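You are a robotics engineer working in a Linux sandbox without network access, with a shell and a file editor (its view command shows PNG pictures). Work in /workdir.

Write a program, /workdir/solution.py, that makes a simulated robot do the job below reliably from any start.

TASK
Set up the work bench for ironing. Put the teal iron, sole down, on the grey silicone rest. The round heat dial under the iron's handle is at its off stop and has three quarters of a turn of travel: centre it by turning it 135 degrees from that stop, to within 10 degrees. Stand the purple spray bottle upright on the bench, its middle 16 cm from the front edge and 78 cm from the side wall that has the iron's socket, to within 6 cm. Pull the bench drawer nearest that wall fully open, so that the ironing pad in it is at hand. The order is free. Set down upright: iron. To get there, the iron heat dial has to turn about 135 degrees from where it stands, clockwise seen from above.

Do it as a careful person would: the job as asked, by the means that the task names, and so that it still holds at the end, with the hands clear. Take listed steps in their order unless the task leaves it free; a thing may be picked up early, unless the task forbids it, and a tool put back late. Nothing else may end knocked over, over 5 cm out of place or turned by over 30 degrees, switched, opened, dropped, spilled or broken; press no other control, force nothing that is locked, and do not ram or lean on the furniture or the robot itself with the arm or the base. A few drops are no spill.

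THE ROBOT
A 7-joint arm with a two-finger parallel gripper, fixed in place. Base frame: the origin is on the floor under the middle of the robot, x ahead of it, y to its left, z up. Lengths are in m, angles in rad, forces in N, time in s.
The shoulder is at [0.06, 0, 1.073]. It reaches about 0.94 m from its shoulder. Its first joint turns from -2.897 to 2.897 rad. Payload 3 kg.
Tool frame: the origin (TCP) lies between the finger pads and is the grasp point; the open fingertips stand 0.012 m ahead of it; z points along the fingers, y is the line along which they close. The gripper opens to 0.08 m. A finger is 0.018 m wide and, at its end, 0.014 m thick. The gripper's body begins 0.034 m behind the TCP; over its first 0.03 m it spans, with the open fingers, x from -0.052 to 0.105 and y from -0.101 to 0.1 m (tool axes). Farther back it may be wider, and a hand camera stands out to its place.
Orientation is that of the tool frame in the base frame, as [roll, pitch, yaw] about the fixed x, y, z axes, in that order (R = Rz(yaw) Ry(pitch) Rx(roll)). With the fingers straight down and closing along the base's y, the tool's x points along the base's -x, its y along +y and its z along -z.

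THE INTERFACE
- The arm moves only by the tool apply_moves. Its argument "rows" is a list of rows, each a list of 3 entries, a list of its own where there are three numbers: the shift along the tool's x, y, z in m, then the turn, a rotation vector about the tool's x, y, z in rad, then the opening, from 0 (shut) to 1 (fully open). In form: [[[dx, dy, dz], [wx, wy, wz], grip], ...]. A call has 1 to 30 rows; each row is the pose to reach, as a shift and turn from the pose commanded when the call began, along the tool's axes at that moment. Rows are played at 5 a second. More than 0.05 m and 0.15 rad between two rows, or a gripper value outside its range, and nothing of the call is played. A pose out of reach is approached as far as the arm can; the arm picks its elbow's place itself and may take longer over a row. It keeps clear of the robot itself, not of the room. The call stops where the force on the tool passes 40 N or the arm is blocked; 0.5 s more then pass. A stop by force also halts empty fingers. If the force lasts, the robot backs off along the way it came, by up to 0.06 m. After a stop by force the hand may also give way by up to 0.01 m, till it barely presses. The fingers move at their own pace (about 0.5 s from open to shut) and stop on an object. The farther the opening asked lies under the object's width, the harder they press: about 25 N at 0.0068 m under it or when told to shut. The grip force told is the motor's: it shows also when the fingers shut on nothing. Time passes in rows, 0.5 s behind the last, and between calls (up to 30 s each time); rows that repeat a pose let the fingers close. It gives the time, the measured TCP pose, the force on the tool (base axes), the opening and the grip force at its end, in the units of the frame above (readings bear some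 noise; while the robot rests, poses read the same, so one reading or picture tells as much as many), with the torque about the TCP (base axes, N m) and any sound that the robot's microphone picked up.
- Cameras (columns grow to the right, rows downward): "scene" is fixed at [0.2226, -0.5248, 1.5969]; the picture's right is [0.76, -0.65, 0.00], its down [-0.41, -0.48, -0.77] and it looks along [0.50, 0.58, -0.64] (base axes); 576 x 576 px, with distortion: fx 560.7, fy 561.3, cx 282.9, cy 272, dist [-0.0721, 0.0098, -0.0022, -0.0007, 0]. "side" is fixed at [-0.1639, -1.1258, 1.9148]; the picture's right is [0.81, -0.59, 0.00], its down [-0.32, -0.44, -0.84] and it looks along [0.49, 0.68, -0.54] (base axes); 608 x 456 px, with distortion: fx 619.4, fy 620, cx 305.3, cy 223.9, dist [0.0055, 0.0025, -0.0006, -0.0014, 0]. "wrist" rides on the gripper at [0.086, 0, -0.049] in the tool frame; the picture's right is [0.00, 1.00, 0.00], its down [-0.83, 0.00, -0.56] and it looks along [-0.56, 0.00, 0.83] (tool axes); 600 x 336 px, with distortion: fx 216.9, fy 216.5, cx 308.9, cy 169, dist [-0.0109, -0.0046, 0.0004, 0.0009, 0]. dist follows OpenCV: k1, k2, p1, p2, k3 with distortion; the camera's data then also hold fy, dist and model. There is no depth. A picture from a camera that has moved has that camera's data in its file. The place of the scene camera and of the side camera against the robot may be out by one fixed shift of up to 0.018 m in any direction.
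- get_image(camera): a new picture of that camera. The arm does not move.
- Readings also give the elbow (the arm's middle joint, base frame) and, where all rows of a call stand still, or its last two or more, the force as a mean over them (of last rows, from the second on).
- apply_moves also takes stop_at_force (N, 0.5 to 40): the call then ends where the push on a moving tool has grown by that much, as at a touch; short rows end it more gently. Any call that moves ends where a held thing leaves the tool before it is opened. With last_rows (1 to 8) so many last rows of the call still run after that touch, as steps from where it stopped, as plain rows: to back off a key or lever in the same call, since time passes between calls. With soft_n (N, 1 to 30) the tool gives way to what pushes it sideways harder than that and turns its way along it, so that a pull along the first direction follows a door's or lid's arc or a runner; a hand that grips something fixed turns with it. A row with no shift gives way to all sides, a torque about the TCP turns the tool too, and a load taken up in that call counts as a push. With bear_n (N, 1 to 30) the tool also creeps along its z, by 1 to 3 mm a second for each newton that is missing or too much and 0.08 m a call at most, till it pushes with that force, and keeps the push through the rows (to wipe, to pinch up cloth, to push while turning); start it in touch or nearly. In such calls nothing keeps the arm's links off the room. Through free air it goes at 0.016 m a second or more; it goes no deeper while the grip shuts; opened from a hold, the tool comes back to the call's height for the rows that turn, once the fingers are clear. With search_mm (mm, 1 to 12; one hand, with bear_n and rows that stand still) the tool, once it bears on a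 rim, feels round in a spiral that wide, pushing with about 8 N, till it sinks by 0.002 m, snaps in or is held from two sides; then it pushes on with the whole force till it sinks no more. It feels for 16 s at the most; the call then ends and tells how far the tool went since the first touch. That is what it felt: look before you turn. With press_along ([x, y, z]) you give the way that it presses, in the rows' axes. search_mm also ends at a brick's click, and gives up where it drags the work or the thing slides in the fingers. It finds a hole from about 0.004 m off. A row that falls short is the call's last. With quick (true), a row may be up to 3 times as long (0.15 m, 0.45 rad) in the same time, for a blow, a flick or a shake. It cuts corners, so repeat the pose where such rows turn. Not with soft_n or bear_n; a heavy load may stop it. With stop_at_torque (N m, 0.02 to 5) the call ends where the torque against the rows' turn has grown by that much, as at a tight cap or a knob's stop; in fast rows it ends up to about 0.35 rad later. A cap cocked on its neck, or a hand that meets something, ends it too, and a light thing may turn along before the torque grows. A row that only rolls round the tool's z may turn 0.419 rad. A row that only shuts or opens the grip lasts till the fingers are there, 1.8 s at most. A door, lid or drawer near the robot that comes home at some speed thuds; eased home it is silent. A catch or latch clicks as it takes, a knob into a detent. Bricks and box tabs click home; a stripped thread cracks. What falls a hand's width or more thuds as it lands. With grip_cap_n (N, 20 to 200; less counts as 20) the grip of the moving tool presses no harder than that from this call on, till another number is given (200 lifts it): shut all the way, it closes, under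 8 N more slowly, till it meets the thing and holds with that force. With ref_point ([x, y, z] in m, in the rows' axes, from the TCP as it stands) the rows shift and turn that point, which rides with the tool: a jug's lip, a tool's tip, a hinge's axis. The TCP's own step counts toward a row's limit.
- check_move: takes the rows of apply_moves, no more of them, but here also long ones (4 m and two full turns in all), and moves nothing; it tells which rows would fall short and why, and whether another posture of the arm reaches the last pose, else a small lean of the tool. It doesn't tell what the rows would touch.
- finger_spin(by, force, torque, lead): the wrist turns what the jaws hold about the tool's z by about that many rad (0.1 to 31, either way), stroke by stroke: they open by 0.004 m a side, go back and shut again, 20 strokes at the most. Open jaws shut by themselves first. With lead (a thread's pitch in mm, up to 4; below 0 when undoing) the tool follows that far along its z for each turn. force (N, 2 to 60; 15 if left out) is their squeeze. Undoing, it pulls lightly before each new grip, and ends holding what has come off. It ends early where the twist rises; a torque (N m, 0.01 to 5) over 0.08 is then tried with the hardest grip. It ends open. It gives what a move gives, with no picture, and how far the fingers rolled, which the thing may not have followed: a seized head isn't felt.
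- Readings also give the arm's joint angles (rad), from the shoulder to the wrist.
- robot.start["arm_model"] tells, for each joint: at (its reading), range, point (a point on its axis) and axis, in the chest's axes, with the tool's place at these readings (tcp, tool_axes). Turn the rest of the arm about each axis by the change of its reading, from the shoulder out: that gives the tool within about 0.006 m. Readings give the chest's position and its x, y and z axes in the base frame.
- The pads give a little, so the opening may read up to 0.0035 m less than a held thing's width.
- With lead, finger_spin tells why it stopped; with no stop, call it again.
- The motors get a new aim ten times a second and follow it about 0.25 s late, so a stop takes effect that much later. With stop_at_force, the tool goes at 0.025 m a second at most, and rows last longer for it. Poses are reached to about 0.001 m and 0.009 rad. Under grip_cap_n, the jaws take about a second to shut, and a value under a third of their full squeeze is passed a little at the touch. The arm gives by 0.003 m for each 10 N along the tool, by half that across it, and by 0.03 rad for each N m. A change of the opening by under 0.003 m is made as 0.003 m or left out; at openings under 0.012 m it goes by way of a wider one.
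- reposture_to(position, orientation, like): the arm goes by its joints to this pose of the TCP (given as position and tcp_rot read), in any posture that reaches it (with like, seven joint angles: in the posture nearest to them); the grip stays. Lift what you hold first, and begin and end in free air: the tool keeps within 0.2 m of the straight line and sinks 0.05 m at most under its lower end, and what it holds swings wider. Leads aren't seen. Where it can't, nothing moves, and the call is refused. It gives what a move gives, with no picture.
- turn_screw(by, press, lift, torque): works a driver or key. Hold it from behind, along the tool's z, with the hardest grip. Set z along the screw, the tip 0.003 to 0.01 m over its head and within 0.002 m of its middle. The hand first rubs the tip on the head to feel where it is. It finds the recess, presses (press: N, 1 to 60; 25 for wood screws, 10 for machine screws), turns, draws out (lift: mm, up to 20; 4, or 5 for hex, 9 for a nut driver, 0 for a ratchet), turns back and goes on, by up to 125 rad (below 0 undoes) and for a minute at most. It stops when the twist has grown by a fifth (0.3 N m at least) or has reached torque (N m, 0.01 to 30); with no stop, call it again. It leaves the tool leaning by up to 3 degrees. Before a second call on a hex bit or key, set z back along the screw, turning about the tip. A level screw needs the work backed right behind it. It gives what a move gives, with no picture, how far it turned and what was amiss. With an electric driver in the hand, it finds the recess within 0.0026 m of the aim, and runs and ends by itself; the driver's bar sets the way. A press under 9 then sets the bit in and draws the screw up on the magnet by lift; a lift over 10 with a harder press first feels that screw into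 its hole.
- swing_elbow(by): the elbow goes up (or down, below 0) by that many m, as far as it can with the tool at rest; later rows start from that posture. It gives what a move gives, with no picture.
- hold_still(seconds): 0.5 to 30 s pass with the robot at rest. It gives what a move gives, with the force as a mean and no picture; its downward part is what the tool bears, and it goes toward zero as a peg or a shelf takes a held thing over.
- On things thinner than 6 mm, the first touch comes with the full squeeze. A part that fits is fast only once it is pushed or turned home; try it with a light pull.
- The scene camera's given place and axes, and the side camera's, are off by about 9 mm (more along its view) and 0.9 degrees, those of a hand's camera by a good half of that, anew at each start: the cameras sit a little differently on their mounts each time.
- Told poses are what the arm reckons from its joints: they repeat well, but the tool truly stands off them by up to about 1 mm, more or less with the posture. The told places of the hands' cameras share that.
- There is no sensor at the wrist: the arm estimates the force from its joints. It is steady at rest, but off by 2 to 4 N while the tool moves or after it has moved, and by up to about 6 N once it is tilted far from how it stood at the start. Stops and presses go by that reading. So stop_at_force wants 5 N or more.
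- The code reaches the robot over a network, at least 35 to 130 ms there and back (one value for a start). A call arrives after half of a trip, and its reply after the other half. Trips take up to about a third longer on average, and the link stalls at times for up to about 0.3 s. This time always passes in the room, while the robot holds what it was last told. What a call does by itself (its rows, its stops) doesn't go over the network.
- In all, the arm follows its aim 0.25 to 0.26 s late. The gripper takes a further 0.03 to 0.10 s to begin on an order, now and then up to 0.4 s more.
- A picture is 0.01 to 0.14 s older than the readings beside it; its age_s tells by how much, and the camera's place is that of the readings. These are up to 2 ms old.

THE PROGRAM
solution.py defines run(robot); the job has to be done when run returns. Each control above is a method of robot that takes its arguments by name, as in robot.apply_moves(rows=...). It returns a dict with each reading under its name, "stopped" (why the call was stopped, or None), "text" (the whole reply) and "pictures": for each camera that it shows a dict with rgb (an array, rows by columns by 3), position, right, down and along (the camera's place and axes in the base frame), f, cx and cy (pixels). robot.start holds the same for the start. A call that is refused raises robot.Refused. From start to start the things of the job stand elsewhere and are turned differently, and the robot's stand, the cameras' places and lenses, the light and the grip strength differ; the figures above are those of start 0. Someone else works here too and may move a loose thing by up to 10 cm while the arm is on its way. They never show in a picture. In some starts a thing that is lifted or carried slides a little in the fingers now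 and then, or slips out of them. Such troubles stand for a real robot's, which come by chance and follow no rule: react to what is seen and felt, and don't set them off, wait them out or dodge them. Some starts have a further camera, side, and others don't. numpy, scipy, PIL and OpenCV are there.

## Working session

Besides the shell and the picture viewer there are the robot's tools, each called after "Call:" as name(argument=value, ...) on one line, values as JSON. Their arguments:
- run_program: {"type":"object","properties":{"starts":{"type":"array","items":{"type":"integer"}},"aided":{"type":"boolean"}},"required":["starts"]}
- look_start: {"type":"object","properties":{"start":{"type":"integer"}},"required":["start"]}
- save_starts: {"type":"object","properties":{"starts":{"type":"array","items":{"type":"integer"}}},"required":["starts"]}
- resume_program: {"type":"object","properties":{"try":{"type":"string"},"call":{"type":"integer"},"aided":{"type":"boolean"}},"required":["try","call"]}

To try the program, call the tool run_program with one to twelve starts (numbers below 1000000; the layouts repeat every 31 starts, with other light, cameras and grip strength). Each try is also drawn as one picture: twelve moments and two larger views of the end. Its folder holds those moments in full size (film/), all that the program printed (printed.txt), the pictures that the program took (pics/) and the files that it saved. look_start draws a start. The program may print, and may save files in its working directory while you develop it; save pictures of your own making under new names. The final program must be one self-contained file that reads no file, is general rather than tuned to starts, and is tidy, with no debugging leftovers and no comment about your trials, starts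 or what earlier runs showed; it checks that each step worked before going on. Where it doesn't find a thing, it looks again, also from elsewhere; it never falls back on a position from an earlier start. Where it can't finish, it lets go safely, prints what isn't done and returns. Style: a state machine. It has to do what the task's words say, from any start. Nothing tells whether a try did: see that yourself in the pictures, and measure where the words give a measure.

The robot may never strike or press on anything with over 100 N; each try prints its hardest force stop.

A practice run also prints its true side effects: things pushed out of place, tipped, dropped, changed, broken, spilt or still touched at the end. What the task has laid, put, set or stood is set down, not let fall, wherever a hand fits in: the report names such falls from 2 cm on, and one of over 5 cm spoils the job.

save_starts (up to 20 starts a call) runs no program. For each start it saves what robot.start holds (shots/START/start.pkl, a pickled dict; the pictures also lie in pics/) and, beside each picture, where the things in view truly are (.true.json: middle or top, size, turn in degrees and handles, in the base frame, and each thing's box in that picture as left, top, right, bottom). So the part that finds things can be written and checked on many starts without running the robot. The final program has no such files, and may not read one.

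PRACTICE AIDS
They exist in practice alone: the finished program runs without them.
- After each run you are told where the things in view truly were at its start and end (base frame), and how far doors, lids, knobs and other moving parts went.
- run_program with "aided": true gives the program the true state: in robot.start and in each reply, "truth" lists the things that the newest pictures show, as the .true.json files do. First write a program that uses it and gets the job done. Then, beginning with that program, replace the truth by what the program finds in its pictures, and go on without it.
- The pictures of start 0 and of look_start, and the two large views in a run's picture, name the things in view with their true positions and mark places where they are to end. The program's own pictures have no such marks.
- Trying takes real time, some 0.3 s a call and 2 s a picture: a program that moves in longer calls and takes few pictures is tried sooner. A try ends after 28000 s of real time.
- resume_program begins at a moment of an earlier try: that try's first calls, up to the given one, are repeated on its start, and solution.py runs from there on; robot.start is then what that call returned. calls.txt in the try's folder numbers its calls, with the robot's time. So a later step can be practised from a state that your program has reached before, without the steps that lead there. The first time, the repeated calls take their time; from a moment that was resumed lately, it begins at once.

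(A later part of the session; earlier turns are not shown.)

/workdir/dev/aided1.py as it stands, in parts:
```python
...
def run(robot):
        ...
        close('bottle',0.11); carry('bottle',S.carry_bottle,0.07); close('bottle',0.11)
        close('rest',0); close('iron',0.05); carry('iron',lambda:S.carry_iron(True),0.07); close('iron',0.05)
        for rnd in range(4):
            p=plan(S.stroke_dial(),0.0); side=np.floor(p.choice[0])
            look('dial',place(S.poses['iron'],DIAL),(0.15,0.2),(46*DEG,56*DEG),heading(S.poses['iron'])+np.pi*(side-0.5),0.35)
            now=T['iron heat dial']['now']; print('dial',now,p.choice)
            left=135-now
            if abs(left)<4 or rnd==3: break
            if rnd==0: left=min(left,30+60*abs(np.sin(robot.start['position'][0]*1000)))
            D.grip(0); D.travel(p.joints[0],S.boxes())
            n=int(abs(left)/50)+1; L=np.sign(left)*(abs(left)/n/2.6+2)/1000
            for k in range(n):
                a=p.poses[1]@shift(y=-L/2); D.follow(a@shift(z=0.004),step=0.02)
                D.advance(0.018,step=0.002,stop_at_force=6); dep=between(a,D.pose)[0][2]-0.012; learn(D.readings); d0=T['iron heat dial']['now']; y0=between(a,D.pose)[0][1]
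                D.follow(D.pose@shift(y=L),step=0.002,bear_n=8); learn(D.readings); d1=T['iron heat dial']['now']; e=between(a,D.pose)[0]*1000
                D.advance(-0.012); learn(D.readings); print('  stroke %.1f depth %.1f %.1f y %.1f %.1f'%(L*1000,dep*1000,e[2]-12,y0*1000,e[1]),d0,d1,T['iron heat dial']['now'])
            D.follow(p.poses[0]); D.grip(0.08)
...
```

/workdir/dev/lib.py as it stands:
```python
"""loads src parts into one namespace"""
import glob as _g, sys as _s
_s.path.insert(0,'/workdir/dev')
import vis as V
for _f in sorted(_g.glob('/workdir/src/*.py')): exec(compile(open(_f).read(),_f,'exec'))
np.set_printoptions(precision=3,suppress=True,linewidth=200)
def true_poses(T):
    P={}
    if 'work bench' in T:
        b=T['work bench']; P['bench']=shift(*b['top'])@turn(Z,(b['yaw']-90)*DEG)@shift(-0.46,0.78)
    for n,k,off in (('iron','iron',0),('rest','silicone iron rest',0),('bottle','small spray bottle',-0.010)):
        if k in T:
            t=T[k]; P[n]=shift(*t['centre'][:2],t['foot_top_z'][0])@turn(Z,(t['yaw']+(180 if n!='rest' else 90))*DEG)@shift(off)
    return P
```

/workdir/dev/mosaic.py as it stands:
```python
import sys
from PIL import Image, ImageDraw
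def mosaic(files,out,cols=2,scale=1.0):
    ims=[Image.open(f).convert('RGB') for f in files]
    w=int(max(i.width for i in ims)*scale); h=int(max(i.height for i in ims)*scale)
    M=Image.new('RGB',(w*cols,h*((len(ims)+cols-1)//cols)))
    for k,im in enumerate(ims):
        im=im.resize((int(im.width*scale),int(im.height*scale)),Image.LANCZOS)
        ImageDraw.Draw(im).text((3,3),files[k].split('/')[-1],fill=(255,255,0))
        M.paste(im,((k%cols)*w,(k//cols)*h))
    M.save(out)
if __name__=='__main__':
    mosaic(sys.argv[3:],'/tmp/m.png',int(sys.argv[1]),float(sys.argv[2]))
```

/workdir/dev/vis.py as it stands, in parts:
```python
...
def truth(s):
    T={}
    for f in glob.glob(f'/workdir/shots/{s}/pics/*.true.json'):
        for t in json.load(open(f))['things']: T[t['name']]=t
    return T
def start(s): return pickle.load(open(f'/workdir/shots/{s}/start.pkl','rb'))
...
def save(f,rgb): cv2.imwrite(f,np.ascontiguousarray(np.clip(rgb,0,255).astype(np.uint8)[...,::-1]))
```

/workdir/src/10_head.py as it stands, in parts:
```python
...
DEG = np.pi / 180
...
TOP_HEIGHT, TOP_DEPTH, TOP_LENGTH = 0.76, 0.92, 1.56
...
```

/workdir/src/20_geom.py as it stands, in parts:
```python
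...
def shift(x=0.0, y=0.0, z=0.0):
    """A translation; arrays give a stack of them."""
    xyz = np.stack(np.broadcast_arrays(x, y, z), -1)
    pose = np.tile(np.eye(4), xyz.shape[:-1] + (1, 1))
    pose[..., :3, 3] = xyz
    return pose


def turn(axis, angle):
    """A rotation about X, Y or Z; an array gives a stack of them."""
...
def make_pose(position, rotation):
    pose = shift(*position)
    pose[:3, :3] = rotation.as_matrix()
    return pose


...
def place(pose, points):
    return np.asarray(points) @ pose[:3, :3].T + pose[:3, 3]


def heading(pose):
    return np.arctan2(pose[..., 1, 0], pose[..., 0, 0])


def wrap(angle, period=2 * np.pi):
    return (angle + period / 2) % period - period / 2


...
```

View /tmp/m.png

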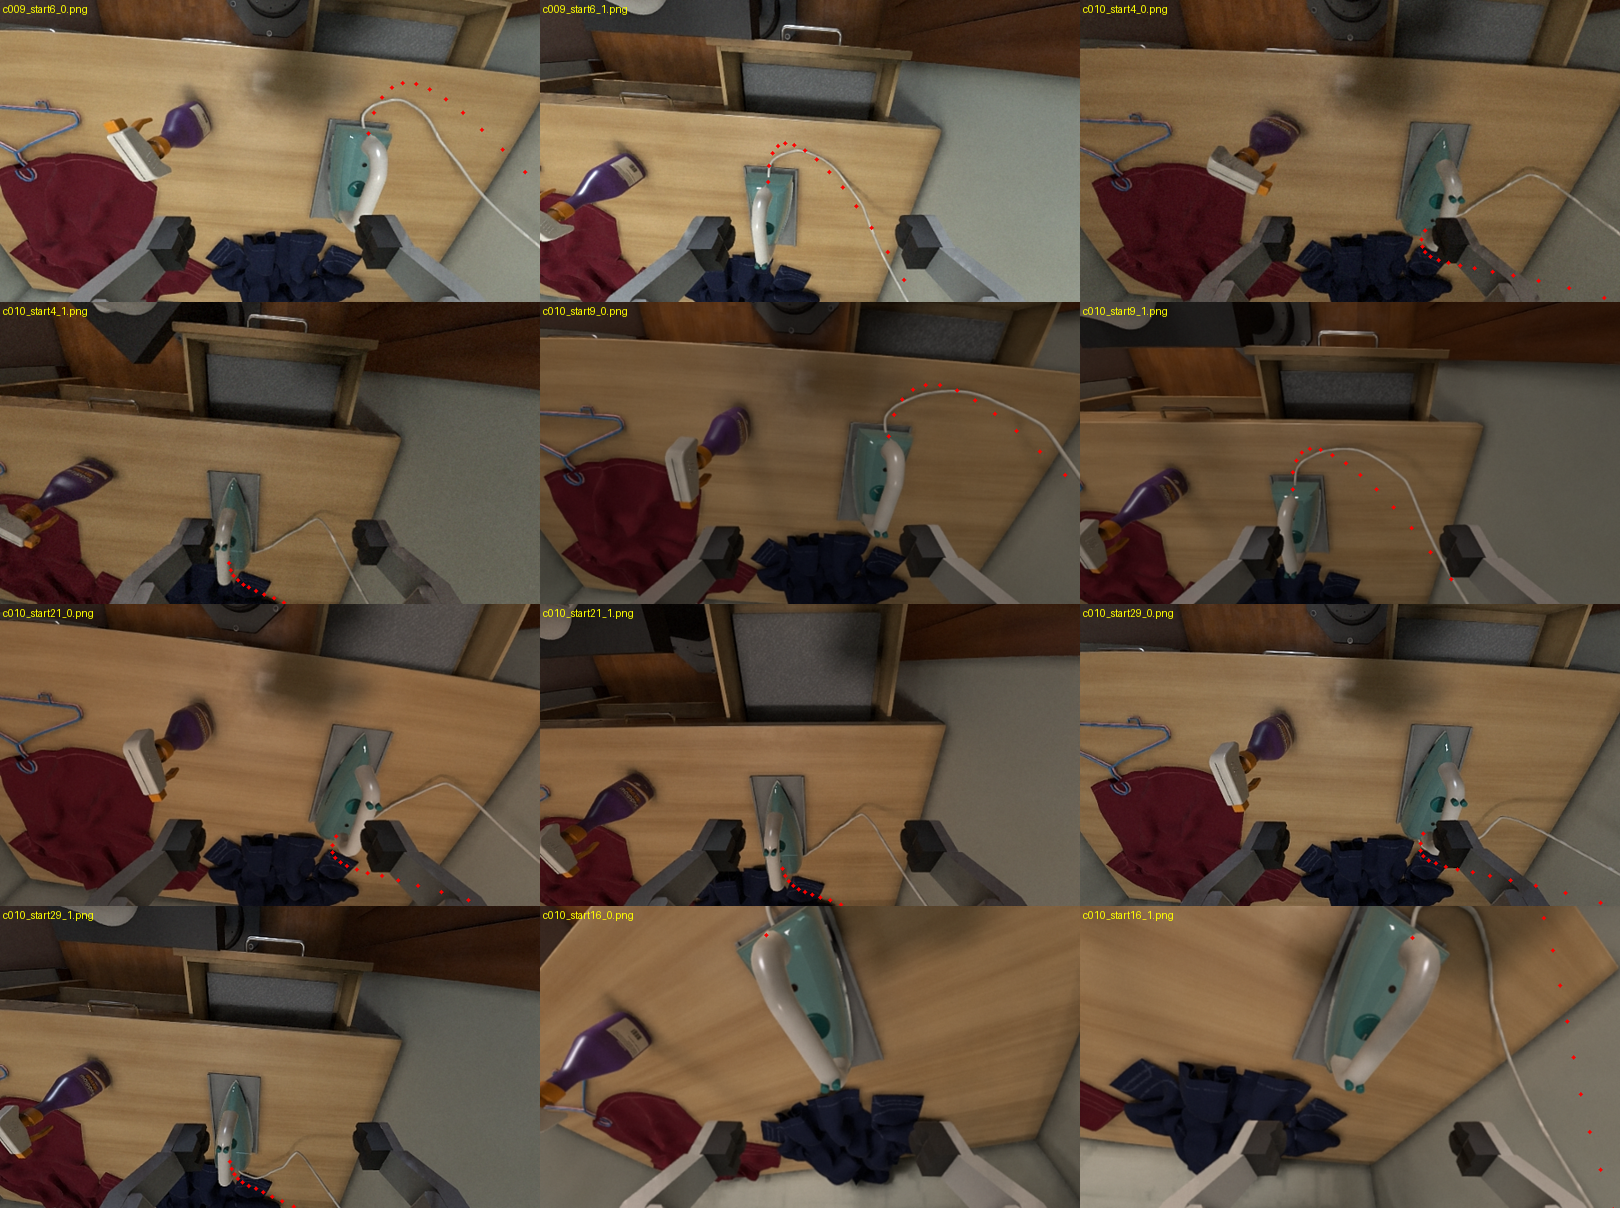

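```bash
cd /workdir; cat > src/60_sight.py <<'E'
# ---------------------------------------------------------------- seeing

# Tints (log red/green, log blue/green) against that of the bench top, which takes out a camera's colour cast.
WOOD_TINT = (0.23, -0.38)
TINTS = {'wood': (0, 0), 'pale': (-0.2, 0.3), 'teal': (-0.52, 0.32), 'purple': (0.2, 0.9), 'orange': (0.35, -0.75),
         'navy': (-0.35, 0.83), 'red': (0.9, 0.6), 'brown': (0.32, -0.1)}

# A convex piece of a thing, given by level rings of points. Without a colour it only hides what is behind it.
Part = namedtuple('Part', 'colour rings')


def mirrored(z, *half):
    return np.array([(x, y, z) for x, y in half] + [(x, -y, z) for x, y in half[::-1]])


def oblong(z, first, last, half_width):
    return mirrored(z, (first, half_width), (last, half_width))


def oval(z, half_length, half_width):
    angles = np.arange(16) * np.pi / 8
    return np.c_[half_length * np.cos(angles), half_width * np.sin(angles), np.full(16, z)]


def cuboid(colour, first, last, half_width, bottom, top):
    return Part(colour, [oblong(z, first, last, half_width) for z in (bottom, top)])


MODELS = {
    'bench': [Part('top', [np.array([(x, y, 0) for x in np.linspace(0, TOP_DEPTH, 24) for y in np.linspace(-TOP_LENGTH, 0, 40)])])],
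    'rest': [Part('pale', [oblong(z, -0.147, 0.147, 0.07) for z in (0, 0.009)])],
    'iron': [Part('teal', [mirrored(0.008, (0.138, 0.002), (0.10, 0.021), (0.06, 0.036), (0.01, 0.048), (-0.05, 0.055), (-0.10, 0.0565), (-0.14, 0.055)),
                           mirrored(0.04, (0.125, 0.002), (0.10, 0.015), (0.06, 0.03), (0.01, 0.042), (-0.05, 0.049), (-0.10, 0.05), (-0.138, 0.049)),
                           mirrored(0.06, (0.098, 0.002), (0.06, 0.022), (0.01, 0.033), (-0.05, 0.04), (-0.10, 0.041), (-0.137, 0.04)),
                           mirrored(0.074, (0.058, 0.012), (0, 0.023), (-0.06, 0.03), (-0.135, 0.032))]),
             cuboid(None, -0.135, -0.1, 0.016, 0.07, 0.13), cuboid(None, -0.11, 0.06, 0.016, 0.112, 0.148),
             Part(None, [oblong(0.06, 0.06, 0.098, 0.016), oblong(0.13, 0.035, 0.07, 0.016)])],
    'bottle': [Part('purple', [oval(0.004, 0.039, 0.025), oval(0.09, 0.04, 0.026), oval(0.145, 0.014, 0.014)]),
               Part('pale', [oblong(0.19, -0.04, 0.045, 0.012), oblong(0.225, -0.025, 0.045, 0.012)]),
               Part('orange', [oval(0.162, 0.015, 0.015), oval(0.185, 0.015, 0.015)]),
               cuboid('orange', 0.045, 0.059, 0.008, 0.205, 0.222), cuboid(None, 0.025, 0.05, 0.007, 0.15, 0.19)],
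}
OPEN_FINGERS = [np.array([(x, side * y, z) for x in (-0.016, 0.016) for y, z in ((0.034, 0.017), (0.056, 0.017), (0.034, -0.04), (0.08, -0.04))])
                for side in (-1, 1)]


def sample(image, pixels):
    flat = np.float32(pixels).reshape(-1, pixels.shape[-2], 2)
    values = cv2.remap(image, flat, None, cv2.INTER_LINEAR, borderMode=cv2.BORDER_CONSTANT)
    return values.reshape(pixels.shape[:-1] + image.shape[2:])


class Picture:
    """A picture with its camera and, for each pixel, its share in each colour."""

    def __init__(self, data, tool=None):
        self.rgb = np.float32(data['rgb'])
        self.on_wrist = tool is not None
        self.told = self.camera = make_pose(data['position'], Rotation.from_matrix(np.transpose([data['right'], data['down'], data['along']])))
        self.focal, self.centre = np.array([data['f'], data.get('fy', data['f'])]), np.array([data['cx'], data['cy']])
        self.distortion = data.get('dist', np.zeros(5))
        self.clear = np.zeros(self.rgb.shape[:2], np.float32)
        self.clear[4:-4, 4:-4] = 1
        if self.on_wrist:
            self.clear *= 1 - self.cover([place(tool, finger) for finger in OPEN_FINGERS])

        logs = np.log(cv2.GaussianBlur(self.rgb, (0, 0), 0.9) + 4)
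        tint, self.light = logs[..., ::2] - logs[..., 1:2], logs[..., 1]
        wood = np.array(WOOD_TINT)
        for width in (0.1, 0.1, 0.07, 0.07, 0.05, 0.05):
            weight = np.exp(2 * self.light[::4, ::4] - ((tint[::4, ::4] - wood) ** 2).sum(-1) / (2 * width ** 2)) + 1e-12
            wood = np.average(tint[::4, ::4], (0, 1), weight)
        misfit = np.array([((tint - wood - colour) ** 2).sum(-1) for colour in TINTS.values()])
        shares = np.exp((misfit.min(0) - misfit) / 0.02)
        self.share = dict(zip(TINTS, np.float32(shares / shares.sum(0))))
        lit = np.clip((self.light - np.average(self.light[::4, ::4], weights=weight) + 0.7) / 0.3, 0, 1)
        self.share['top'] = np.float32(self.share['wood'] * lit)
        self.tint, self.wood = tint, wood

    def project(self, points):
        """Pixels of points in the base frame; those far out of view get -1000."""
        local = (points - self.camera[:3, 3]) @ self.camera[:3, :3]
        x, y = (local[..., i] / np.maximum(local[..., Z], 1e-4) for i in (X, Y))
        r2 = x * x + y * y
        k1, k2, p1, p2, k3 = self.distortion
        gain = 1 + r2 * (k1 + r2 * (k2 + r2 * k3))
        bent = np.stack([x * gain + 2 * p1 * x * y + p2 * (r2 + 2 * x * x), y * gain + p1 * (r2 + 2 * y * y) + 2 * p2 * x * y], -1)
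        in_view = (local[..., Z] > 0.01) & (r2 < 1.6 * ((self.centre / self.focal) ** 2).sum())
        return np.where(in_view[..., None], bent * self.focal + self.centre, -1000)

    def hull(self, points):
        """Those of the points that make up their outline, in order, and their pixels."""
        pixels = self.project(points)
        points, pixels = points[pixels[:, 0] > -1000], pixels[pixels[:, 0] > -1000]
        order = cv2.convexHull(np.float32(pixels), returnPoints=False)[:, 0] if len(points) > 2 else []
        return points[order], pixels[order]

    def cover(self, solids):
        """A mask of what the convex solids cover."""
        mask = np.zeros(self.rgb.shape[:2], np.uint8)
        for solid in solids:
            pixels = self.hull(solid)[1]
            if len(pixels):
                cv2.fillConvexPoly(mask, np.int32(pixels.round()), 1)
        return np.float32(mask)

    def edges(self, parts, pose, hidden, reach):
        """Points on the parts' outlines, the edges found within reach pixels of them, their normals, and the share found."""
        solids = [place(pose, np.vstack(part.rings)) for part in parts]
        found, wanted = [np.zeros((0, 7))], 0
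        for index, part in enumerate(parts):
            corners, pixels = self.hull(solids[index])
            if part.colour is None or len(corners) < 3:
                continue
            sides = np.roll(corners, -1, 0) - corners
            lengths = np.r_[0, np.cumsum(np.linalg.norm(np.roll(pixels, -1, 0) - pixels, axis=1))]
            spots = np.interp(np.arange(2, lengths[-1], 4), lengths, np.arange(len(lengths)))
            side = spots.astype(int)
            points = corners[side] + (spots - side)[:, None] * sides[side]
            at = self.project(points)
            normals = (self.project(points + 1e-3 * sides[side]) - at)[:, ::-1] * (1, -1)
            normals /= np.linalg.norm(normals, axis=1, keepdims=True) + 1e-12
            free = self.clear * (1 - hidden) * (1 - self.cover(solids[:index] + solids[index + 1:]))
            seen = sample(free, at[:, None] + np.array([-3, 0, 3])[:, None] * normals[:, None]).min(1) > 0.5 if len(at) else []
            if np.any(seen):
                edge, sharp = self.step_near(self.share[part.colour], at[seen], normals[seen], reach)
                found.append(np.c_[place(np.linalg.inv(pose), points[seen]), edge, normals[seen]][sharp])
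                wanted += np.sum(seen)
        return np.vstack(found), wanted

    def step_near(self, share, pixels, normals, reach):
        """Where a colour ends along each normal, to a fraction of a pixel, and whether it ends clearly."""
        offsets = np.arange(-reach, reach + 0.1, 0.5)
        line = np.arange(-reach - 3, reach + 3.1, 0.5)
        profile = sample(share, pixels[:, None] + line[:, None] * normals[:, None])
        drop = np.lib.stride_tricks.sliding_window_view(profile, 13, axis=1) @ np.sign(np.arange(6, -7, -1)) / 6
        offset = offsets[np.argmax(drop - 0.1 * np.abs(offsets) / reach, 1)]
        for _ in range(2):
            colours = sample(self.rgb, pixels[:, None] + (offset[:, None] + np.arange(-3, 3.1, 0.5))[..., None] * normals[:, None])
            outside = colours[:, -3:].mean(1, keepdims=True)
            contrast = colours[:, :3].mean(1, keepdims=True) - outside
            inside = ((colours[:, 2:-2] - outside) * contrast).sum(-1) / ((contrast ** 2).sum(-1) + 1e-6)
            offset = offset + 4.5 * (np.clip(inside, 0, 1).mean(1) - 0.5)
        return pixels + offset[:, None] * normals, drop.max(1) > 0.55


def scan(name, pictures, frame, xs, ys, headings, hidden=()):
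    """The place and heading on a level grid at which the pictures show most of a thing's colours, and that share."""
    parts = [part for part in MODELS[name] if part.colour]
    cell = xs[1] - xs[0]
    radius = int(max(np.linalg.norm(ring[:, :2], axis=1).max() for part in parts for ring in part.rings) / cell) + 4
    wide_x, wide_y = (np.arange(-radius, len(axis) + radius) * cell + axis[0] for axis in (xs, ys))
    masks = [picture.clear * (1 - picture.cover(hidden)) for picture in pictures]
    layers = []
    for part in parts:
        for ring in part.rings:
            grid = place(frame, shift(wide_x, wide_y[:, None], ring[0, Z])[..., :3, 3])
            votes = np.sum([sample(np.dstack([2 * picture.share[part.colour] - 1, np.ones_like(mask)]) * mask[..., None], picture.project(grid))
                            for picture, mask in zip(pictures, masks)], 0)
            layers.append((ring, np.float32(votes[..., 0] / np.maximum(votes[..., 1], 1))))
    best = (-np.inf, None)
    for angle in headings:
        score = 0
        for ring, votes in layers:
            kernel = np.zeros((2 * radius + 1,) * 2, np.uint8)
            corners = cv2.convexHull(np.int32(16 * (place(turn(Z, angle), ring)[:, :2] / cell + radius)))
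            cv2.fillConvexPoly(kernel, corners, 1, shift=4)
            weights = kernel / kernel.sum()
            if name in ('bench', 'rest'):  # flat things also need a border of another colour
                border = cv2.dilate(kernel, np.ones((7, 7))) - kernel
                weights = weights - 0.5 * border / border.sum()
            score = score + cv2.filter2D(votes, -1, weights)[radius:-radius, radius:-radius] / len(layers)
        row, column = np.unravel_index(score.argmax(), score.shape)
        best = max(best, (score[row, column], frame @ shift(xs[column], ys[row]) @ turn(Z, angle)), key=lambda pair: pair[0])
    return best
E
cat > dev/t_bench.py <<'E'
from lib import *
import time
for s in range(40):
    st=V.start(s); P=true_poses(V.truth(s%31)); t=time.time()
    tool=make_pose(st['position'],Rotation.from_euler('xyz',st['tcp_rot']))
    pics=[Picture(d,tool if n=='wrist' else None) for n,d in st['pictures'].items()]
    g=np.arange(-1.3,1.5,0.025)
    out=[]
    for sel in (pics,[p for p in pics if p.on_wrist]):
        sc,B=scan('bench',sel,shift(z=TOP_HEIGHT),g,g,np.arange(-75,76,3)*DEG)
        e=np.linalg.inv(P['bench'])@B; out.append('%.2f %s %5.1f'%(sc,(e[:2,3]*1000).round(),heading(e)/DEG))
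    print(s,len(pics),*out,'t%.1f'%(time.time()-t),*[p.wood.round(2) for p in pics],sep=' | ')
E
cd dev; python3 t_bench.py
```

```text
0 | 3 | 0.28 [-45. -10.]   3.0 | 0.18 [-45. -10.]   3.0 | t0.8 | [ 0.19 -0.41] | [ 0.21 -0.4 ] | [ 0.1  -0.34]
1 | 3 | 0.36 [-20.  15.]   0.0 | 0.20 [-195.  115.] -21.0 | t0.7 | [ 0.21 -0.37] | [ 0.25 -0.39] | [ 0.24 -0.38]
2 | 3 | 0.43 [ 5. 40.]   0.0 | 0.32 [ 5. 15.]   0.0 | t0.7 | [ 0.2  -0.36] | [ 0.23 -0.39] | [ 0.23 -0.37]
3 | 3 | 0.34 [-20.  15.]   0.0 | 0.27 [-45. -10.]   0.0 | t0.7 | [ 0.2  -0.36] | [ 0.19 -0.36] | [ 0.18 -0.34]
4 | 3 | 0.28 [-37.  11.]   0.0 | 0.26 [16. -6.]   0.0 | t0.7 | [ 0.17 -0.4 ] | [ 0.22 -0.39] | [ 0.17 -0.36]
5 | 3 | 0.29 [-49.  71.]   0.0 | 0.19 [-31. -17.]   3.0 | t0.7 | [ 0.29 -0.43] | [ 0.19 -0.4 ] | [ 0.21 -0.4 ]
6 | 3 | 0.30 [ 5. 15.]   0.0 | 0.21 [-195.  190.] -21.0 | t0.7 | [ 0.18 -0.33] | [ 0.18 -0.35] | [ 0.14 -0.35]
7 | 3 | 0.25 [ 80. 140.] -12.0 | 0.18 [80. 15.] -39.0 | t0.7 | [ 0.21 -0.37] | [ 0.21 -0.3 ] | [ 0.21 -0.36]
8 | 3 | 0.45 [ 5. 15.]   0.0 | 0.38 [ 5. 40.]   0.0 | t0.7 | [ 0.22 -0.38] | [ 0.19 -0.38] | [ 0.2  -0.34]
9 | 3 | 0.34 [ 5. 15.]   0.0 | 0.23 [-195.  115.] -21.0 | t0.7 | [ 0.23 -0.38] | [ 0.25 -0.39] | [ 0.26 -0.37]
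10 | 3 | 0.38 [-20.  40.]  -6.0 | 0.26 [ 30. 115.]  -9.0 | t0.6 | [ 0.2  -0.41] | [ 0.22 -0.4 ] | [ 0.26 -0.44]
11 | 3 | 0.26 [   5. -978.]  93.0 | 0.29 [  5. 578.]   0.0 | t0.7 | [ 0.23 -0.36] | [ 0.22 -0.35] | [ 0.25 -0.37]
12 | 3 | 0.26 [   2. -940.]  90.0 | 0.30 [  2. 580.]   0.0 | t0.7 | [ 0.21 -0.39] | [ 0.24 -0.42] | [ 0.24 -0.4 ]
13 | 3 | 0.38 [  1. -14.]   0.0 | 0.27 [  1. -14.]   0.0 | t0.7 | [ 0.21 -0.34] | [ 0.21 -0.35] | [ 0.22 -0.34]
14 | 3 | 0.40 [-5. 15.]   0.0 | 0.28 [  30. -940.]  93.0 | t0.7 | [ 0.17 -0.3 ] | [ 0.21 -0.34] | [ 0.22 -0.35]
15 | 3 | 0.37 [-17.  33.]   0.0 | 0.31 [  1. -20.]   0.0 | t0.6 | [ 0.24 -0.36] | [ 0.22 -0.35] | [ 0.23 -0.36]
16 | 3 | 0.35 [-29.   3.]   0.0 | 0.15 [-524. -245.]  21.0 | t0.7 | [ 0.25 -0.38] | [ 0.27 -0.38] | [ 0.21 -0.35]
17 | 3 | 0.34 [-25.  -9.]   0.0 | 0.16 [ -856. -1229.] 105.0 | t0.7 | [ 0.2  -0.37] | [ 0.26 -0.4 ] | [ 0.19 -0.37]
18 | 3 | 0.19 [-20.  15.]   0.0 | 0.16 [ 30. 390.]  -6.0 | t0.7 | [ 0.29 -0.41] | [ 0.29 -0.44] | [ 0.28 -0.42]
19 | 3 | 0.35 [-29.  -6.]   0.0 | 0.27 [-11. -23.]   0.0 | t0.7 | [ 0.19 -0.33] | [ 0.15 -0.32] | [ 0.17 -0.33]
20 | 3 | 0.30 [-20.  15.]   0.0 | 0.26 [-170.  115.] -24.0 | t0.7 | [ 0.18 -0.25] | [ 0.25 -0.35] | [ 0.22 -0.35]
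21 | 3 | 0.27 [-20. -10.]   0.0 | 0.23 [830.  65.] -75.0 | t0.7 | [ 0.28 -0.42] | [ 0.29 -0.41] | [ 0.28 -0.45]
22 | 3 | 0.25 [  5. 415.]   0.0 | 0.21 [230. 365.] -33.0 | t0.7 | [ 0.24 -0.41] | [ 0.24 -0.44] | [ 0.24 -0.43]
23 | 3 | 0.34 [-45. -10.]   3.0 | 0.24 [-170.   90.] -21.0 | t0.7 | [ 0.2  -0.38] | [ 0.21 -0.39] | [ 0.21 -0.38]
24 | 3 | 0.27 [ 5. 15.]   0.0 | 0.22 [  5. 315.]   0.0 | t0.7 | [ 0.14 -0.28] | [ 0.18 -0.32] | [ 0.18 -0.3 ]
25 | 3 | 0.37 [-19.   6.]   0.0 | 0.27 [-19. -29.]   0.0 | t0.7 | [ 0.21 -0.36] | [ 0.22 -0.4 ] | [ 0.24 -0.43]
26 | 3 | 0.44 [  5. -10.]   0.0 | 0.34 [ 5. 15.]   0.0 | t0.7 | [ 0.19 -0.34] | [ 0.24 -0.37] | [ 0.17 -0.3 ]
27 | 3 | 0.36 [-7. 30.]   0.0 | 0.26 [-25. -23.]   0.0 | t0.7 | [ 0.23 -0.38] | [ 0.23 -0.38] | [ 0.24 -0.35]
28 | 3 | 0.39 [ -4. -15.]   0.0 | 0.32 [-39. -50.]   3.0 | t0.7 | [ 0.21 -0.41] | [ 0.26 -0.41] | [ 0.19 -0.36]
29 | 3 | 0.27 [ 5. 15.]   0.0 | 0.26 [ 30. -10.]   0.0 | t0.7 | [ 0.25 -0.4 ] | [ 0.22 -0.36] | [ 0.19 -0.35]
30 | 3 | 0.29 [  5. -10.]   0.0 | 0.32 [  5. -10.]   0.0 | t0.7 | [ 0.24 -0.45] | [ 0.19 -0.38] | [ 0.21 -0.39]
31 | 3 | 0.40 [ 5. 15.]   0.0 | 0.32 [-45.  15.]   3.0 | t0.7 | [ 0.25 -0.43] | [ 0.23 -0.42] | [ 0.23 -0.41]
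32 | 3 | 0.32 [ 5. 15.]   0.0 | 0.23 [-45. -10.]   0.0 | t0.7 | [ 0.18 -0.35] | [ 0.16 -0.34] | [ 0.21 -0.38]
33 | 3 | 0.37 [ 5. 15.]   0.0 | 0.28 [-20. -10.]   0.0 | t0.7 | [ 0.27 -0.45] | [ 0.25 -0.46] | [ 0.2  -0.41]
34 | 3 | 0.30 [  5. -10.]   0.0 | 0.24 [ 5. 15.]   0.0 | t0.7 | [ 0.26 -0.39] | [ 0.28 -0.41] | [ 0.27 -0.44]
35 | 3 | 0.28 [-19.  29.]   0.0 | 0.32 [16. -6.]   0.0 | t0.7 | [ 0.18 -0.29] | [ 0.18 -0.3 ] | [ 0.2 -0.3]
36 | 3 | 0.30 [ 4. 54.]   0.0 | 0.18 [ 4. 18.]   0.0 | t0.7 | [ 0.35 -0.45] | [ 0.27 -0.39] | [ 0.28 -0.41]
37 | 3 | 0.32 [-45. -10.]   3.0 | 0.23 [-170.  190.] -21.0 | t0.6 | [ 0.23 -0.4 ] | [ 0.26 -0.44] | [ 0.24 -0.44]
38 | 3 | 0.47 [ 5. 40.]   0.0 | 0.33 [ 5. 65.]   0.0 | t0.7 | [ 0.2 -0.4] | [ 0.2  -0.41] | [ 0.22 -0.38]
39 | 3 | 0.31 [  5. -10.]   0.0 | 0.25 [-45. -10.]   3.0 | t0.6 | [ 0.22 -0.34] | [ 0.21 -0.34] | [ 0.22 -0.3 ]
```

```bash
cd /workdir/dev; cat > /tmp/v.py <<'E'
import sys,os; sys.path.insert(0,'/workdir/dev')
from lib import *
COL={'wood':(120,90,40),'pale':(200,200,200),'teal':(0,200,180),'purple':(160,0,220),'orange':(255,130,0),'navy':(0,0,120),'red':(200,0,0),'brown':(60,20,0)}
def classes(p):
    im=sum(p.share[k][...,None]*np.array(c) for k,c in COL.items())+p.share['top'][...,None]*np.array([130,140,60]); return im*(0.4+0.6*p.clear[...,None])
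if __name__=='__main__':
  F=[]
  for s in (7,11,18,22):
    st=V.start(s); tool=make_pose(st['position'],Rotation.from_euler('xyz',st['tcp_rot']))
    for n,d in st['pictures'].items():
        p=Picture(d,tool if n=='wrist' else None); im=np.hstack([cv2.resize(x,(300,int(300*x.shape[0]/x.shape[1]))) for x in (p.rgb,np.float32(classes(p)))]); f=f'/tmp/k{s}{n}.png'; V.save(f,im); F.append(f)
  os.system('python3 /workdir/dev/mosaic.py 3 1 '+' '.join(F))
E
cp /tmp/v.py cls.py; python3 cls.py
```

```text
(no output)
```

View /tmp/m.png

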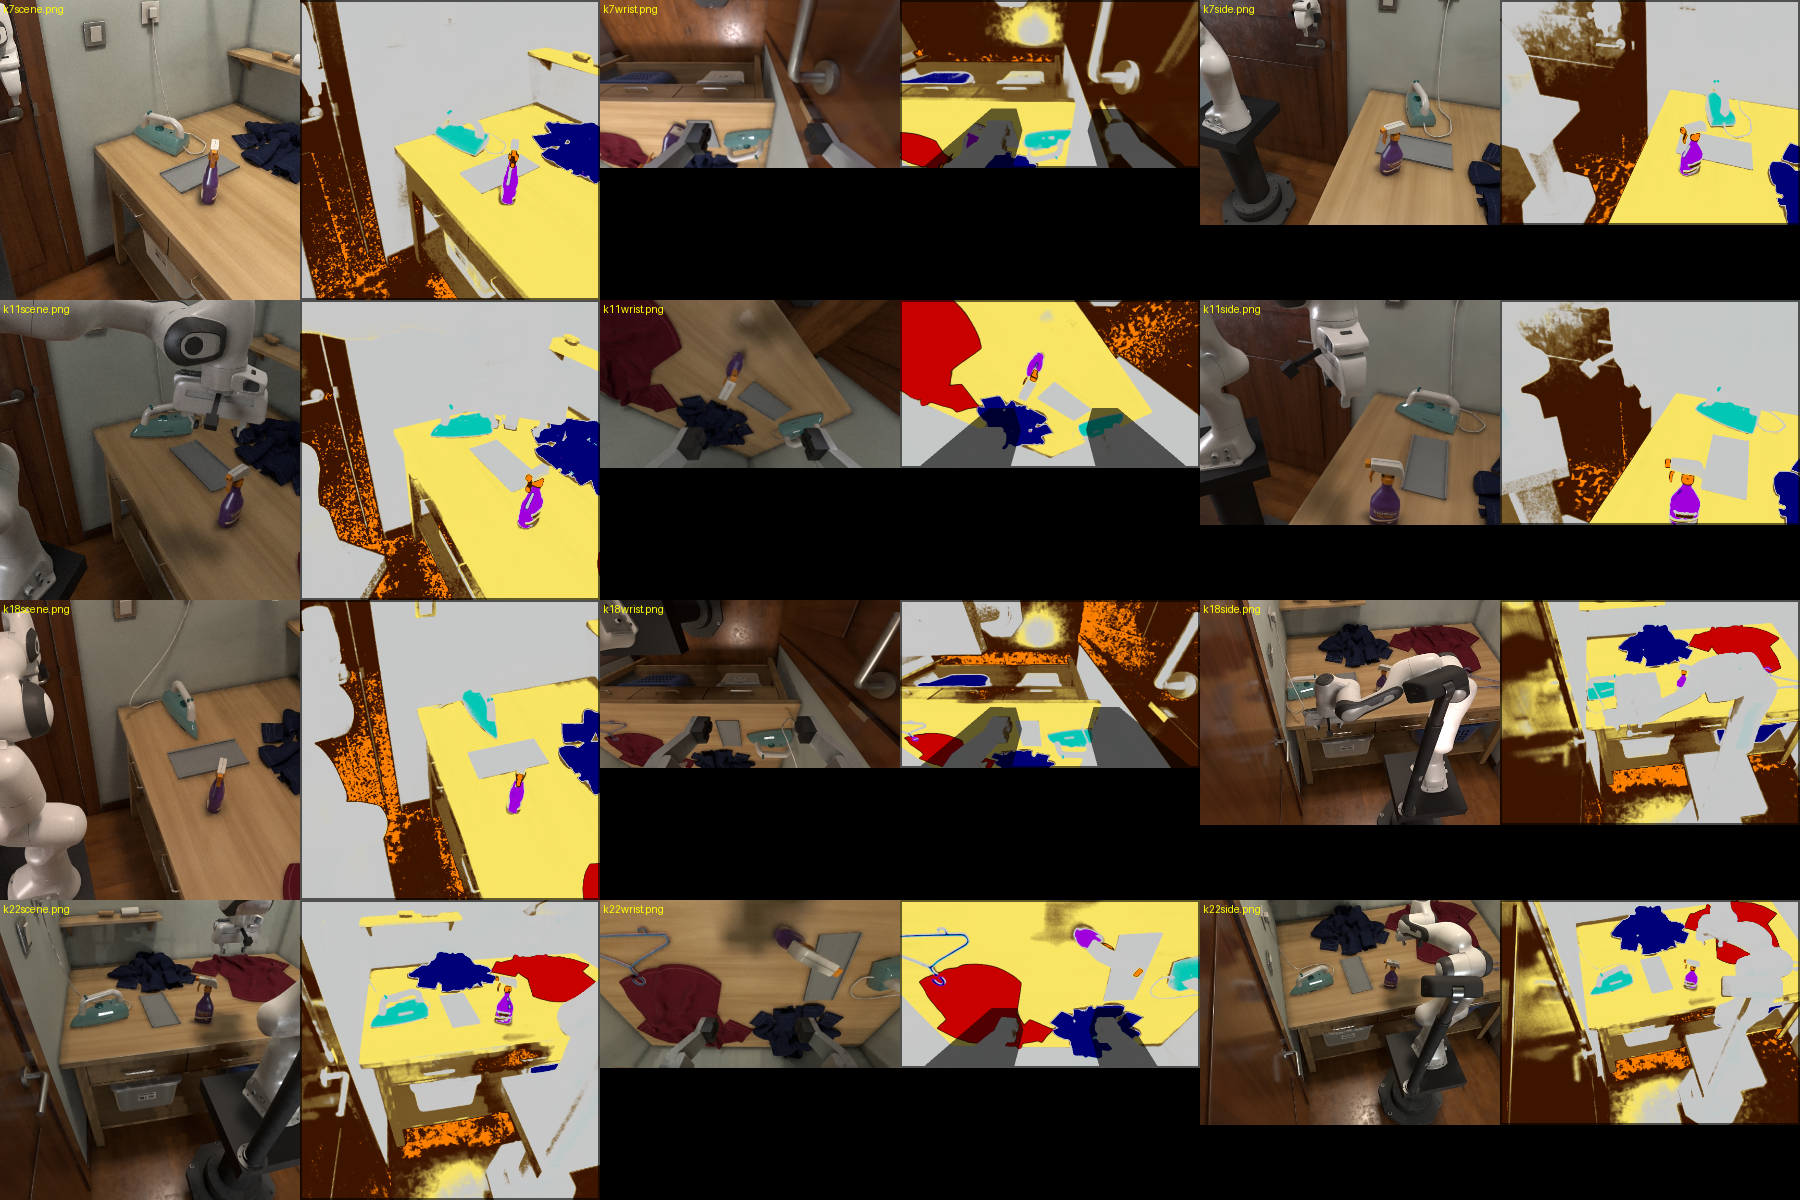

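```bash
cd /workdir; python3 - <<'E'
s=open('src/60_sight.py').read()
s=s.replace("""        self.share['top'] = np.float32(self.share['wood'] * lit)
""","""        self.share['top'] = np.float32(self.share['wood'] * lit) + sum(self.share[name] for name in ('teal', 'purple', 'navy', 'red'))
""")
s=s.replace("""                border = cv2.dilate(kernel, np.ones((7, 7))) - kernel
                weights = weights - 0.5 * border / border.sum()
""","""                inner, outer = kernel - cv2.erode(kernel, np.ones((7, 7))), cv2.dilate(kernel, np.ones((7, 7))) - kernel
                weights = (weights + inner / inner.sum() - outer / outer.sum()) / 3
""")
s=s.replace("((0.034, 0.017), (0.056, 0.017), (0.034, -0.04), (0.08, -0.04))","((0.035, 0.016), (0.055, 0.016), (0.035, -0.012), (0.048, -0.04), (0.075, -0.04))").replace("for x in (-0.016, 0.016) for y, z","for x in (-0.014, 0.014) for y, z")
open('src/60_sight.py','w').write(s)
E
cd dev; sed -i 's/,\*\[p.wood.round(2) for p in pics\]//; s/np.arange(-75,76,3)/np.arange(-90,91,3)/; s/for sel in (pics,.*/for sel in (pics,pics[:2]):/' t_bench.py; python3 t_bench.py | paste - -
```

```text
0 | 3 | 0.43 [-20. -35.]   3.0 | 0.45 [-20. -10.]   3.0 | t0.8	1 | 3 | 0.46 [-20.  15.]   0.0 | 0.40 [-20. -10.]   0.0 | t0.8
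2 | 3 | 0.57 [ 5. 40.]   0.0 | 0.55 [ 5. 15.]   0.0 | t0.7	3 | 3 | 0.40 [ 5. 15.]   0.0 | 0.37 [ 5. 15.]   0.0 | t0.7
4 | 3 | 0.37 [-2. 11.]   0.0 | 0.37 [16. -6.]   0.0 | t0.7	5 | 3 | 0.39 [-31.  18.]   0.0 | 0.39 [-31.  18.]   0.0 | t0.7
6 | 3 | 0.46 [  5. -10.]   0.0 | 0.40 [  5. -10.]   0.0 | t0.7	7 | 3 | 0.40 [ 30. -10.]   0.0 | 0.40 [ 30. -10.]   0.0 | t0.7
8 | 3 | 0.54 [ 5. 15.]   0.0 | 0.51 [ 5. 15.]   0.0 | t0.7	9 | 3 | 0.49 [  5. -10.]   0.0 | 0.46 [  5. -10.]   0.0 | t0.7
10 | 3 | 0.45 [-20. -10.]   0.0 | 0.43 [ 5. 15.]   0.0 | t0.7	11 | 3 | 0.38 [-13. -41.]   0.0 | 0.39 [-13. -41.]   0.0 | t0.7
12 | 3 | 0.46 [  2. -21.]   0.0 | 0.44 [  2. -21.]   0.0 | t0.7	13 | 3 | 0.38 [  1. -14.]   0.0 | 0.36 [  1. -14.]   0.0 | t0.7
14 | 3 | 0.61 [-5. 15.]   0.0 | 0.49 [12. -3.]   0.0 | t0.7	15 | 3 | 0.44 [-17.  -2.]   0.0 | 0.38 [ 1. 15.]   0.0 | t0.7
16 | 3 | 0.38 [-11. -15.]   0.0 | 0.32 [-11. -15.]   0.0 | t0.7	17 | 3 | 0.39 [-25.  -9.]   0.0 | 0.33 [-25.  -9.]   0.0 | t0.8
18 | 3 | 0.42 [-20. -10.]   0.0 | 0.34 [-20. -10.]   3.0 | t0.7	19 | 3 | 0.40 [-11. -23.]   0.0 | 0.38 [24. 12.]  -3.0 | t0.7
20 | 3 | 0.49 [-20.  15.]   0.0 | 0.43 [-20. -10.]   0.0 | t0.7	21 | 3 | 0.41 [30. 15.]  -3.0 | 0.43 [  5. -10.]   0.0 | t0.7
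22 | 3 | 0.45 [-20. -35.]   3.0 | 0.50 [  5. -35.]   0.0 | t0.7	23 | 3 | 0.53 [-20. -10.]   0.0 | 0.46 [  5. -10.]   0.0 | t0.7
24 | 3 | 0.35 [ 30. -10.]   0.0 | 0.36 [ 5. 15.]   0.0 | t0.7	25 | 3 | 0.42 [ -2. -11.]   0.0 | 0.42 [-19.   6.]   0.0 | t0.7
26 | 3 | 0.46 [  5. -10.]   0.0 | 0.46 [  5. -10.]   0.0 | t0.7	27 | 3 | 0.34 [ 10. -23.]   0.0 | 0.31 [-7. -6.]   0.0 | t0.7
28 | 3 | 0.35 [ -4. -15.]   0.0 | 0.32 [ -4. -15.]   0.0 | t0.7	29 | 3 | 0.46 [  5. -10.]   0.0 | 0.42 [-20. -10.]   3.0 | t0.7
30 | 3 | 0.49 [ 30. -10.]   0.0 | 0.54 [ 30. -35.]   3.0 | t0.7	31 | 3 | 0.45 [ 5. 15.]   0.0 | 0.43 [  5. -10.]   0.0 | t0.7
32 | 3 | 0.40 [ 5. 15.]   0.0 | 0.38 [  5. -10.]   0.0 | t0.7	33 | 3 | 0.50 [  5. -10.]   0.0 | 0.51 [  5. -10.]   0.0 | t0.7
34 | 3 | 0.45 [  5. -10.]   0.0 | 0.45 [  5. -10.]   0.0 | t0.7	35 | 3 | 0.51 [-19.  -6.]   0.0 | 0.42 [-19.  29.]   0.0 | t0.7
36 | 3 | 0.30 [ 4. 18.]   0.0 | 0.33 [-14.   1.]   3.0 | t0.7	37 | 3 | 0.45 [  5. -10.]   0.0 | 0.44 [  5. -10.]   0.0 | t0.7
38 | 3 | 0.49 [ 5. 40.]   0.0 | 0.50 [ 5. 40.]   0.0 | t0.7	39 | 3 | 0.40 [  5. -35.]   0.0 | 0.42 [  5. -35.]   0.0 | t0.7
```

```bash
cd /workdir; cat > src/65_sight.py <<'E'


def solids(name, pose):
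    return [place(pose, np.vstack(part.rings)) for part in MODELS[name]]


class Sight:
    """Finds things in pictures, and learns from them how the wrist camera sits on its mount."""

    def __init__(self):
        self.mount = np.zeros(6)
        self.certainty = np.diag(1 / np.array([0.003, 0.003, 0.007, 0.007, 0.007, 0.007]))

    def aim(self, pictures, mount=None):
        mount = self.mount if mount is None else mount
        correction = make_pose(mount[:3], Rotation.from_rotvec(mount[3:]))
        for picture in pictures:
            if picture.on_wrist:
                picture.camera = picture.told @ correction

    def rough_bench(self, pictures):
        self.aim(pictures)
        grid = np.arange(-1.3, 1.5, 0.025)
        score, pose = scan('bench', pictures, shift(z=TOP_HEIGHT), grid, grid, np.arange(-90, 91, 3) * DEG)
        return pose if score > 0.2 else None

    def rough(self, name, pictures, bench):
        """Searches the whole of the bench's front half for a thing."""
        self.aim(pictures)
        headings = np.arange(0, 180 if name == 'rest' else 360, 7.5) * DEG
        score, pose = scan(name, pictures, bench, np.arange(0, 0.6, 0.006), np.arange(-1.1, -0.02, 0.006), headings)
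        return pose if score > 0.3 else None

    def fit(self, poses, pictures, others):
        """Fits the things' outlines to the pictures' edges; gives the poses that the edges bear out."""
        names = list(poses)

        def moved(values):
            return {name: poses[name] @ shift(x, y) @ turn(Z, angle) for name, (x, y, angle) in zip(names, values[6:].reshape(-1, 3))}

        def misses(values):
            self.aim(pictures, values[:6])
            now = moved(values)
            return [((picture.project(place(now[name], edges[:, :3])) - edges[:, 3:5]) * edges[:, 5:]).sum(1)
                    for name, picture, edges, _ in matches]

        def residuals(values, scale):
            # Neighbouring edge points share their errors, so an outline counts as some 16 of them.
            soft = [miss / (1 + (miss / scale) ** 2) ** 0.4 * 4 / np.sqrt(len(miss) + 16) for miss in misses(values)]
            return np.concatenate(soft + [self.certainty @ (values[:6] - self.mount), values[6:] / 0.1])

        values = np.r_[self.mount, np.zeros(3 * len(names))]
        for reach in (14, 7, 4, 3):
            self.aim(pictures, values[:6])
            everything = {**others, **moved(values)}
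            matches = []
            for name in names:
                in_front = [solid for other in ('iron', 'bottle') if other != name and other in everything
                            for solid in solids(other, everything[other])]
                matches += [(name, picture, *picture.edges(MODELS[name], everything[name], picture.cover(in_front), reach))
                            for picture in pictures]
            result = least_squares(residuals, values, args=(reach / 3,), x_scale=0.003, max_nfev=8)
            values = result.x

        good, wanted = dict.fromkeys(names, 0), dict.fromkeys(names, 0)
        for (name, _, _, count), miss in zip(matches, misses(values)):
            good[name] += np.sum(np.abs(miss) < 2)
            wanted[name] += count
        found = {name: pose for name, pose in moved(values).items() if good[name] > max(20, 0.4 * wanted[name])}
        self.report = {name: (good[name], wanted[name]) for name in names}; self.matches = matches; self.last = moved(values)
        if len(found) == len(names):
            spread = np.linalg.inv(result.jac.T @ result.jac)[:6, :6]
            self.mount, self.certainty = values[:6], np.linalg.cholesky(np.linalg.inv(spread)).T
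        return found
E
cat > dev/t_fit.py <<'E'
from lib import *
import time,pickle,sys,glob
def load(r):
    L=pickle.load(open(f'{r}/log.pkl','rb'))
    for l in L: l['P']=true_poses(l['truth'])
    return L
def err(n,P,T):
    e=np.linalg.inv(T)@P; h=wrap(heading(e),np.pi if n=='rest' else 2*np.pi)
    return '%s(%.1f %.1f %.1f)'%(n[:2],e[0,3]*1000,e[1,3]*1000,h/DEG)
def groups(L):
    G=[]
    for l in L:
        if l['cam']!='wrist': continue
        if G and G[-1][0]['tag']==l['tag'] and len(G[-1])<2 and l['tag'] not in('dial','drawer'): G[-1].append(l)
        else: G.append([l])
    return G
if __name__=='__main__':
  for r in sys.argv[1:]:
    L=load(r); S=Sight(); print(r); K={}
    for g in groups(L):
        tag=g[0]['tag']; T=g[0]['P']; t=time.time()
        if tag in('survey','final'): names=['bench','rest','iron','bottle']
        elif tag in('bottle','iron','rest'): names=[tag]
        elif tag in('pre_bottle','pre_iron','dial'): names=[tag[4:] if tag!='dial' else 'iron']
        else: continue
        pics=[Picture(l['pic'],l['pose']) for l in g]; P={}
        for n in names:
            if n=='bench': P[n]=K['bench']=S.rough_bench(pics) if 'bench' not in K else K['bench']
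            else:
                P[n]=S.rough(n,pics,K['bench'])
                if P[n] is None: print('  no',n,end=''); del P[n]
                else: P[n][2,3]=T[n][2,3]
        if not P: print(); continue
        F=S.fit(P,pics,K); K.update(F)
        print('  %-10s'%tag,*[err(n,S.last[n],T[n])+('%d/%d'%S.report[n])+('' if n in F else 'BAD') for n in P],(S.mount*1000).round(1) if tag in('survey','final') else '','t%.1f'%(time.time()-t) if tag=='survey' else '')
E
cd dev; python3 t_fit.py ../runs/009_start6 ../runs/010_start4 ../runs/010_start21
```

```text
../runs/009_start6
  no iron  no bottle  survey     be(-4.3 -7.9 0.0)318/416 re(5.1 2.5 -0.3)147/156 [ 0.1  0.2  0.2 -0.3  0.6  3.1] t2.0
  no bottle
  no bottle
  no bottle
  rest       re(2.2 -2.5 0.2)277/299  
  no iron
  no iron
  no iron
  dial       ir(0.1 4.9 2.0)52/98  
  dial       ir(0.2 3.6 2.0)49/103  
  dial       ir(-0.0 4.2 1.7)54/99  
  dial       ir(-0.8 4.8 2.2)53/98  
  dial       ir(0.2 4.3 1.7)52/99  
  no iron  no bottle  final      be(-2.2 -2.2 0.1)244/357 re(1.6 -3.7 -0.3)94/96 [ 3.7  1.2  2.1 -3.   4.   3.3] 
../runs/010_start4
  no iron  no bottle  survey     be(6.0 0.0 0.0)316/413 re(-4.5 -4.3 -0.3)154/155 [ -0.4   1.1 -15.4   3.5   1.5  -9. ] t1.8
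  no bottle
  no bottle
  no bottle
  rest       re(1.5 0.6 0.1)230/289  
  no iron
  no iron
  no iron
  dial       ir(-1.9 -6.7 -1.0)45/95  
  dial       ir(-0.8 -7.2 -1.9)55/93  
  dial       ir(-0.9 -7.7 -2.2)53/91  
  dial       ir(-0.6 -7.1 -2.1)53/99  
  no iron  no bottle  final      be(-1.2 -4.2 0.0)268/365 re(2.6 -1.0 0.1)104/108 [ -2.9  -2.7 -19.3   7.8  -0.5  -9.5] 
../runs/010_start21
  no iron  no bottle  survey     be(-3.8 0.6 -0.1)304/391 re(5.9 -1.7 -0.5)150/153 [ 0.3  0.6 -4.2 -0.9 -1.9 -5. ] t2.0
  no bottle
  no bottle
  no bottle
  rest       re(0.8 -0.7 0.1)285/310  
  no iron
  no iron
  no iron
  dial       ir(20.7 -10.4 -2.8)40/89  
  dial       ir(-0.6 -7.0 -0.5)44/102  
  dial       ir(-1.4 -7.0 -0.2)35/98BAD  
  dial       ir(-0.9 -6.7 -0.7)44/98  
  no iron  no bottle  final      be(1.7 -1.9 -0.1)331/349 re(1.5 -0.9 -0.3)107/110 [-0.7  2.2 -0.1 -4.9 -2.  -5.2] 
```

```bash
cd /workdir/dev; cat > ovl.py <<'E'
from t_fit import *
from cls import classes
import os
def overlay(p,P,names,mode=0,k=2):
    im=cv2.resize(np.float32(classes(p) if mode else p.rgb),None,fx=k,fy=k,interpolation=cv2.INTER_CUBIC).clip(0,255).astype(np.uint8); U=[]
    for n in names:
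        for part,s in zip(MODELS[n],solids(n,P[n])):
            h=p.hull(s)[1]
            if len(h): cv2.polylines(im,[np.int32((h+.5)*k*16-8)],True,(255,0,0) if part.colour else (0,0,255),1,cv2.LINE_AA,4); U.append(h)
    c=np.vstack(U); c=((c.min(0)+c.max(0))/2*k).astype(int); x=np.clip(c[0]-225,0,im.shape[1]-450); y=np.clip(c[1]-200,0,im.shape[0]-400)
    return im[y:y+400,x:x+450]
if __name__=='__main__':
    F=[]
    for r,tags in (('009_start6',[('bottle',0),('pre_bottle',0),('iron',0),('dial',0)]),('010_start21',[('bottle',3),('iron',1),('pre_iron',0),('iron',3)])):
        L=load('../runs/'+r); S=Sight()
        for g in groups(L):
            if g[0]['tag'] in('survey','rest','final'): S.fit({n:g[0]['P'][n] for n in('bench','rest')},[Picture(l['pic'],l['pose']) for l in g],g[0]['P'])
        for mode in (0,1):
          for t,i in tags:
            l=[l for l in L if l['tag']==t][i]; p=Picture(l['pic'],l['pose']); S.aim([p]); n='bottle' if 'bottle' in t else 'iron'
            f=f'/tmp/o{len(F)}.png'; V.save(f,overlay(p,l['P'],[n],mode)); F.append(f)
    os.system('python3 mosaic.py 4 0.9 '+' '.join(F))
E
python3 ovl.py
```

```text
(no output)
```

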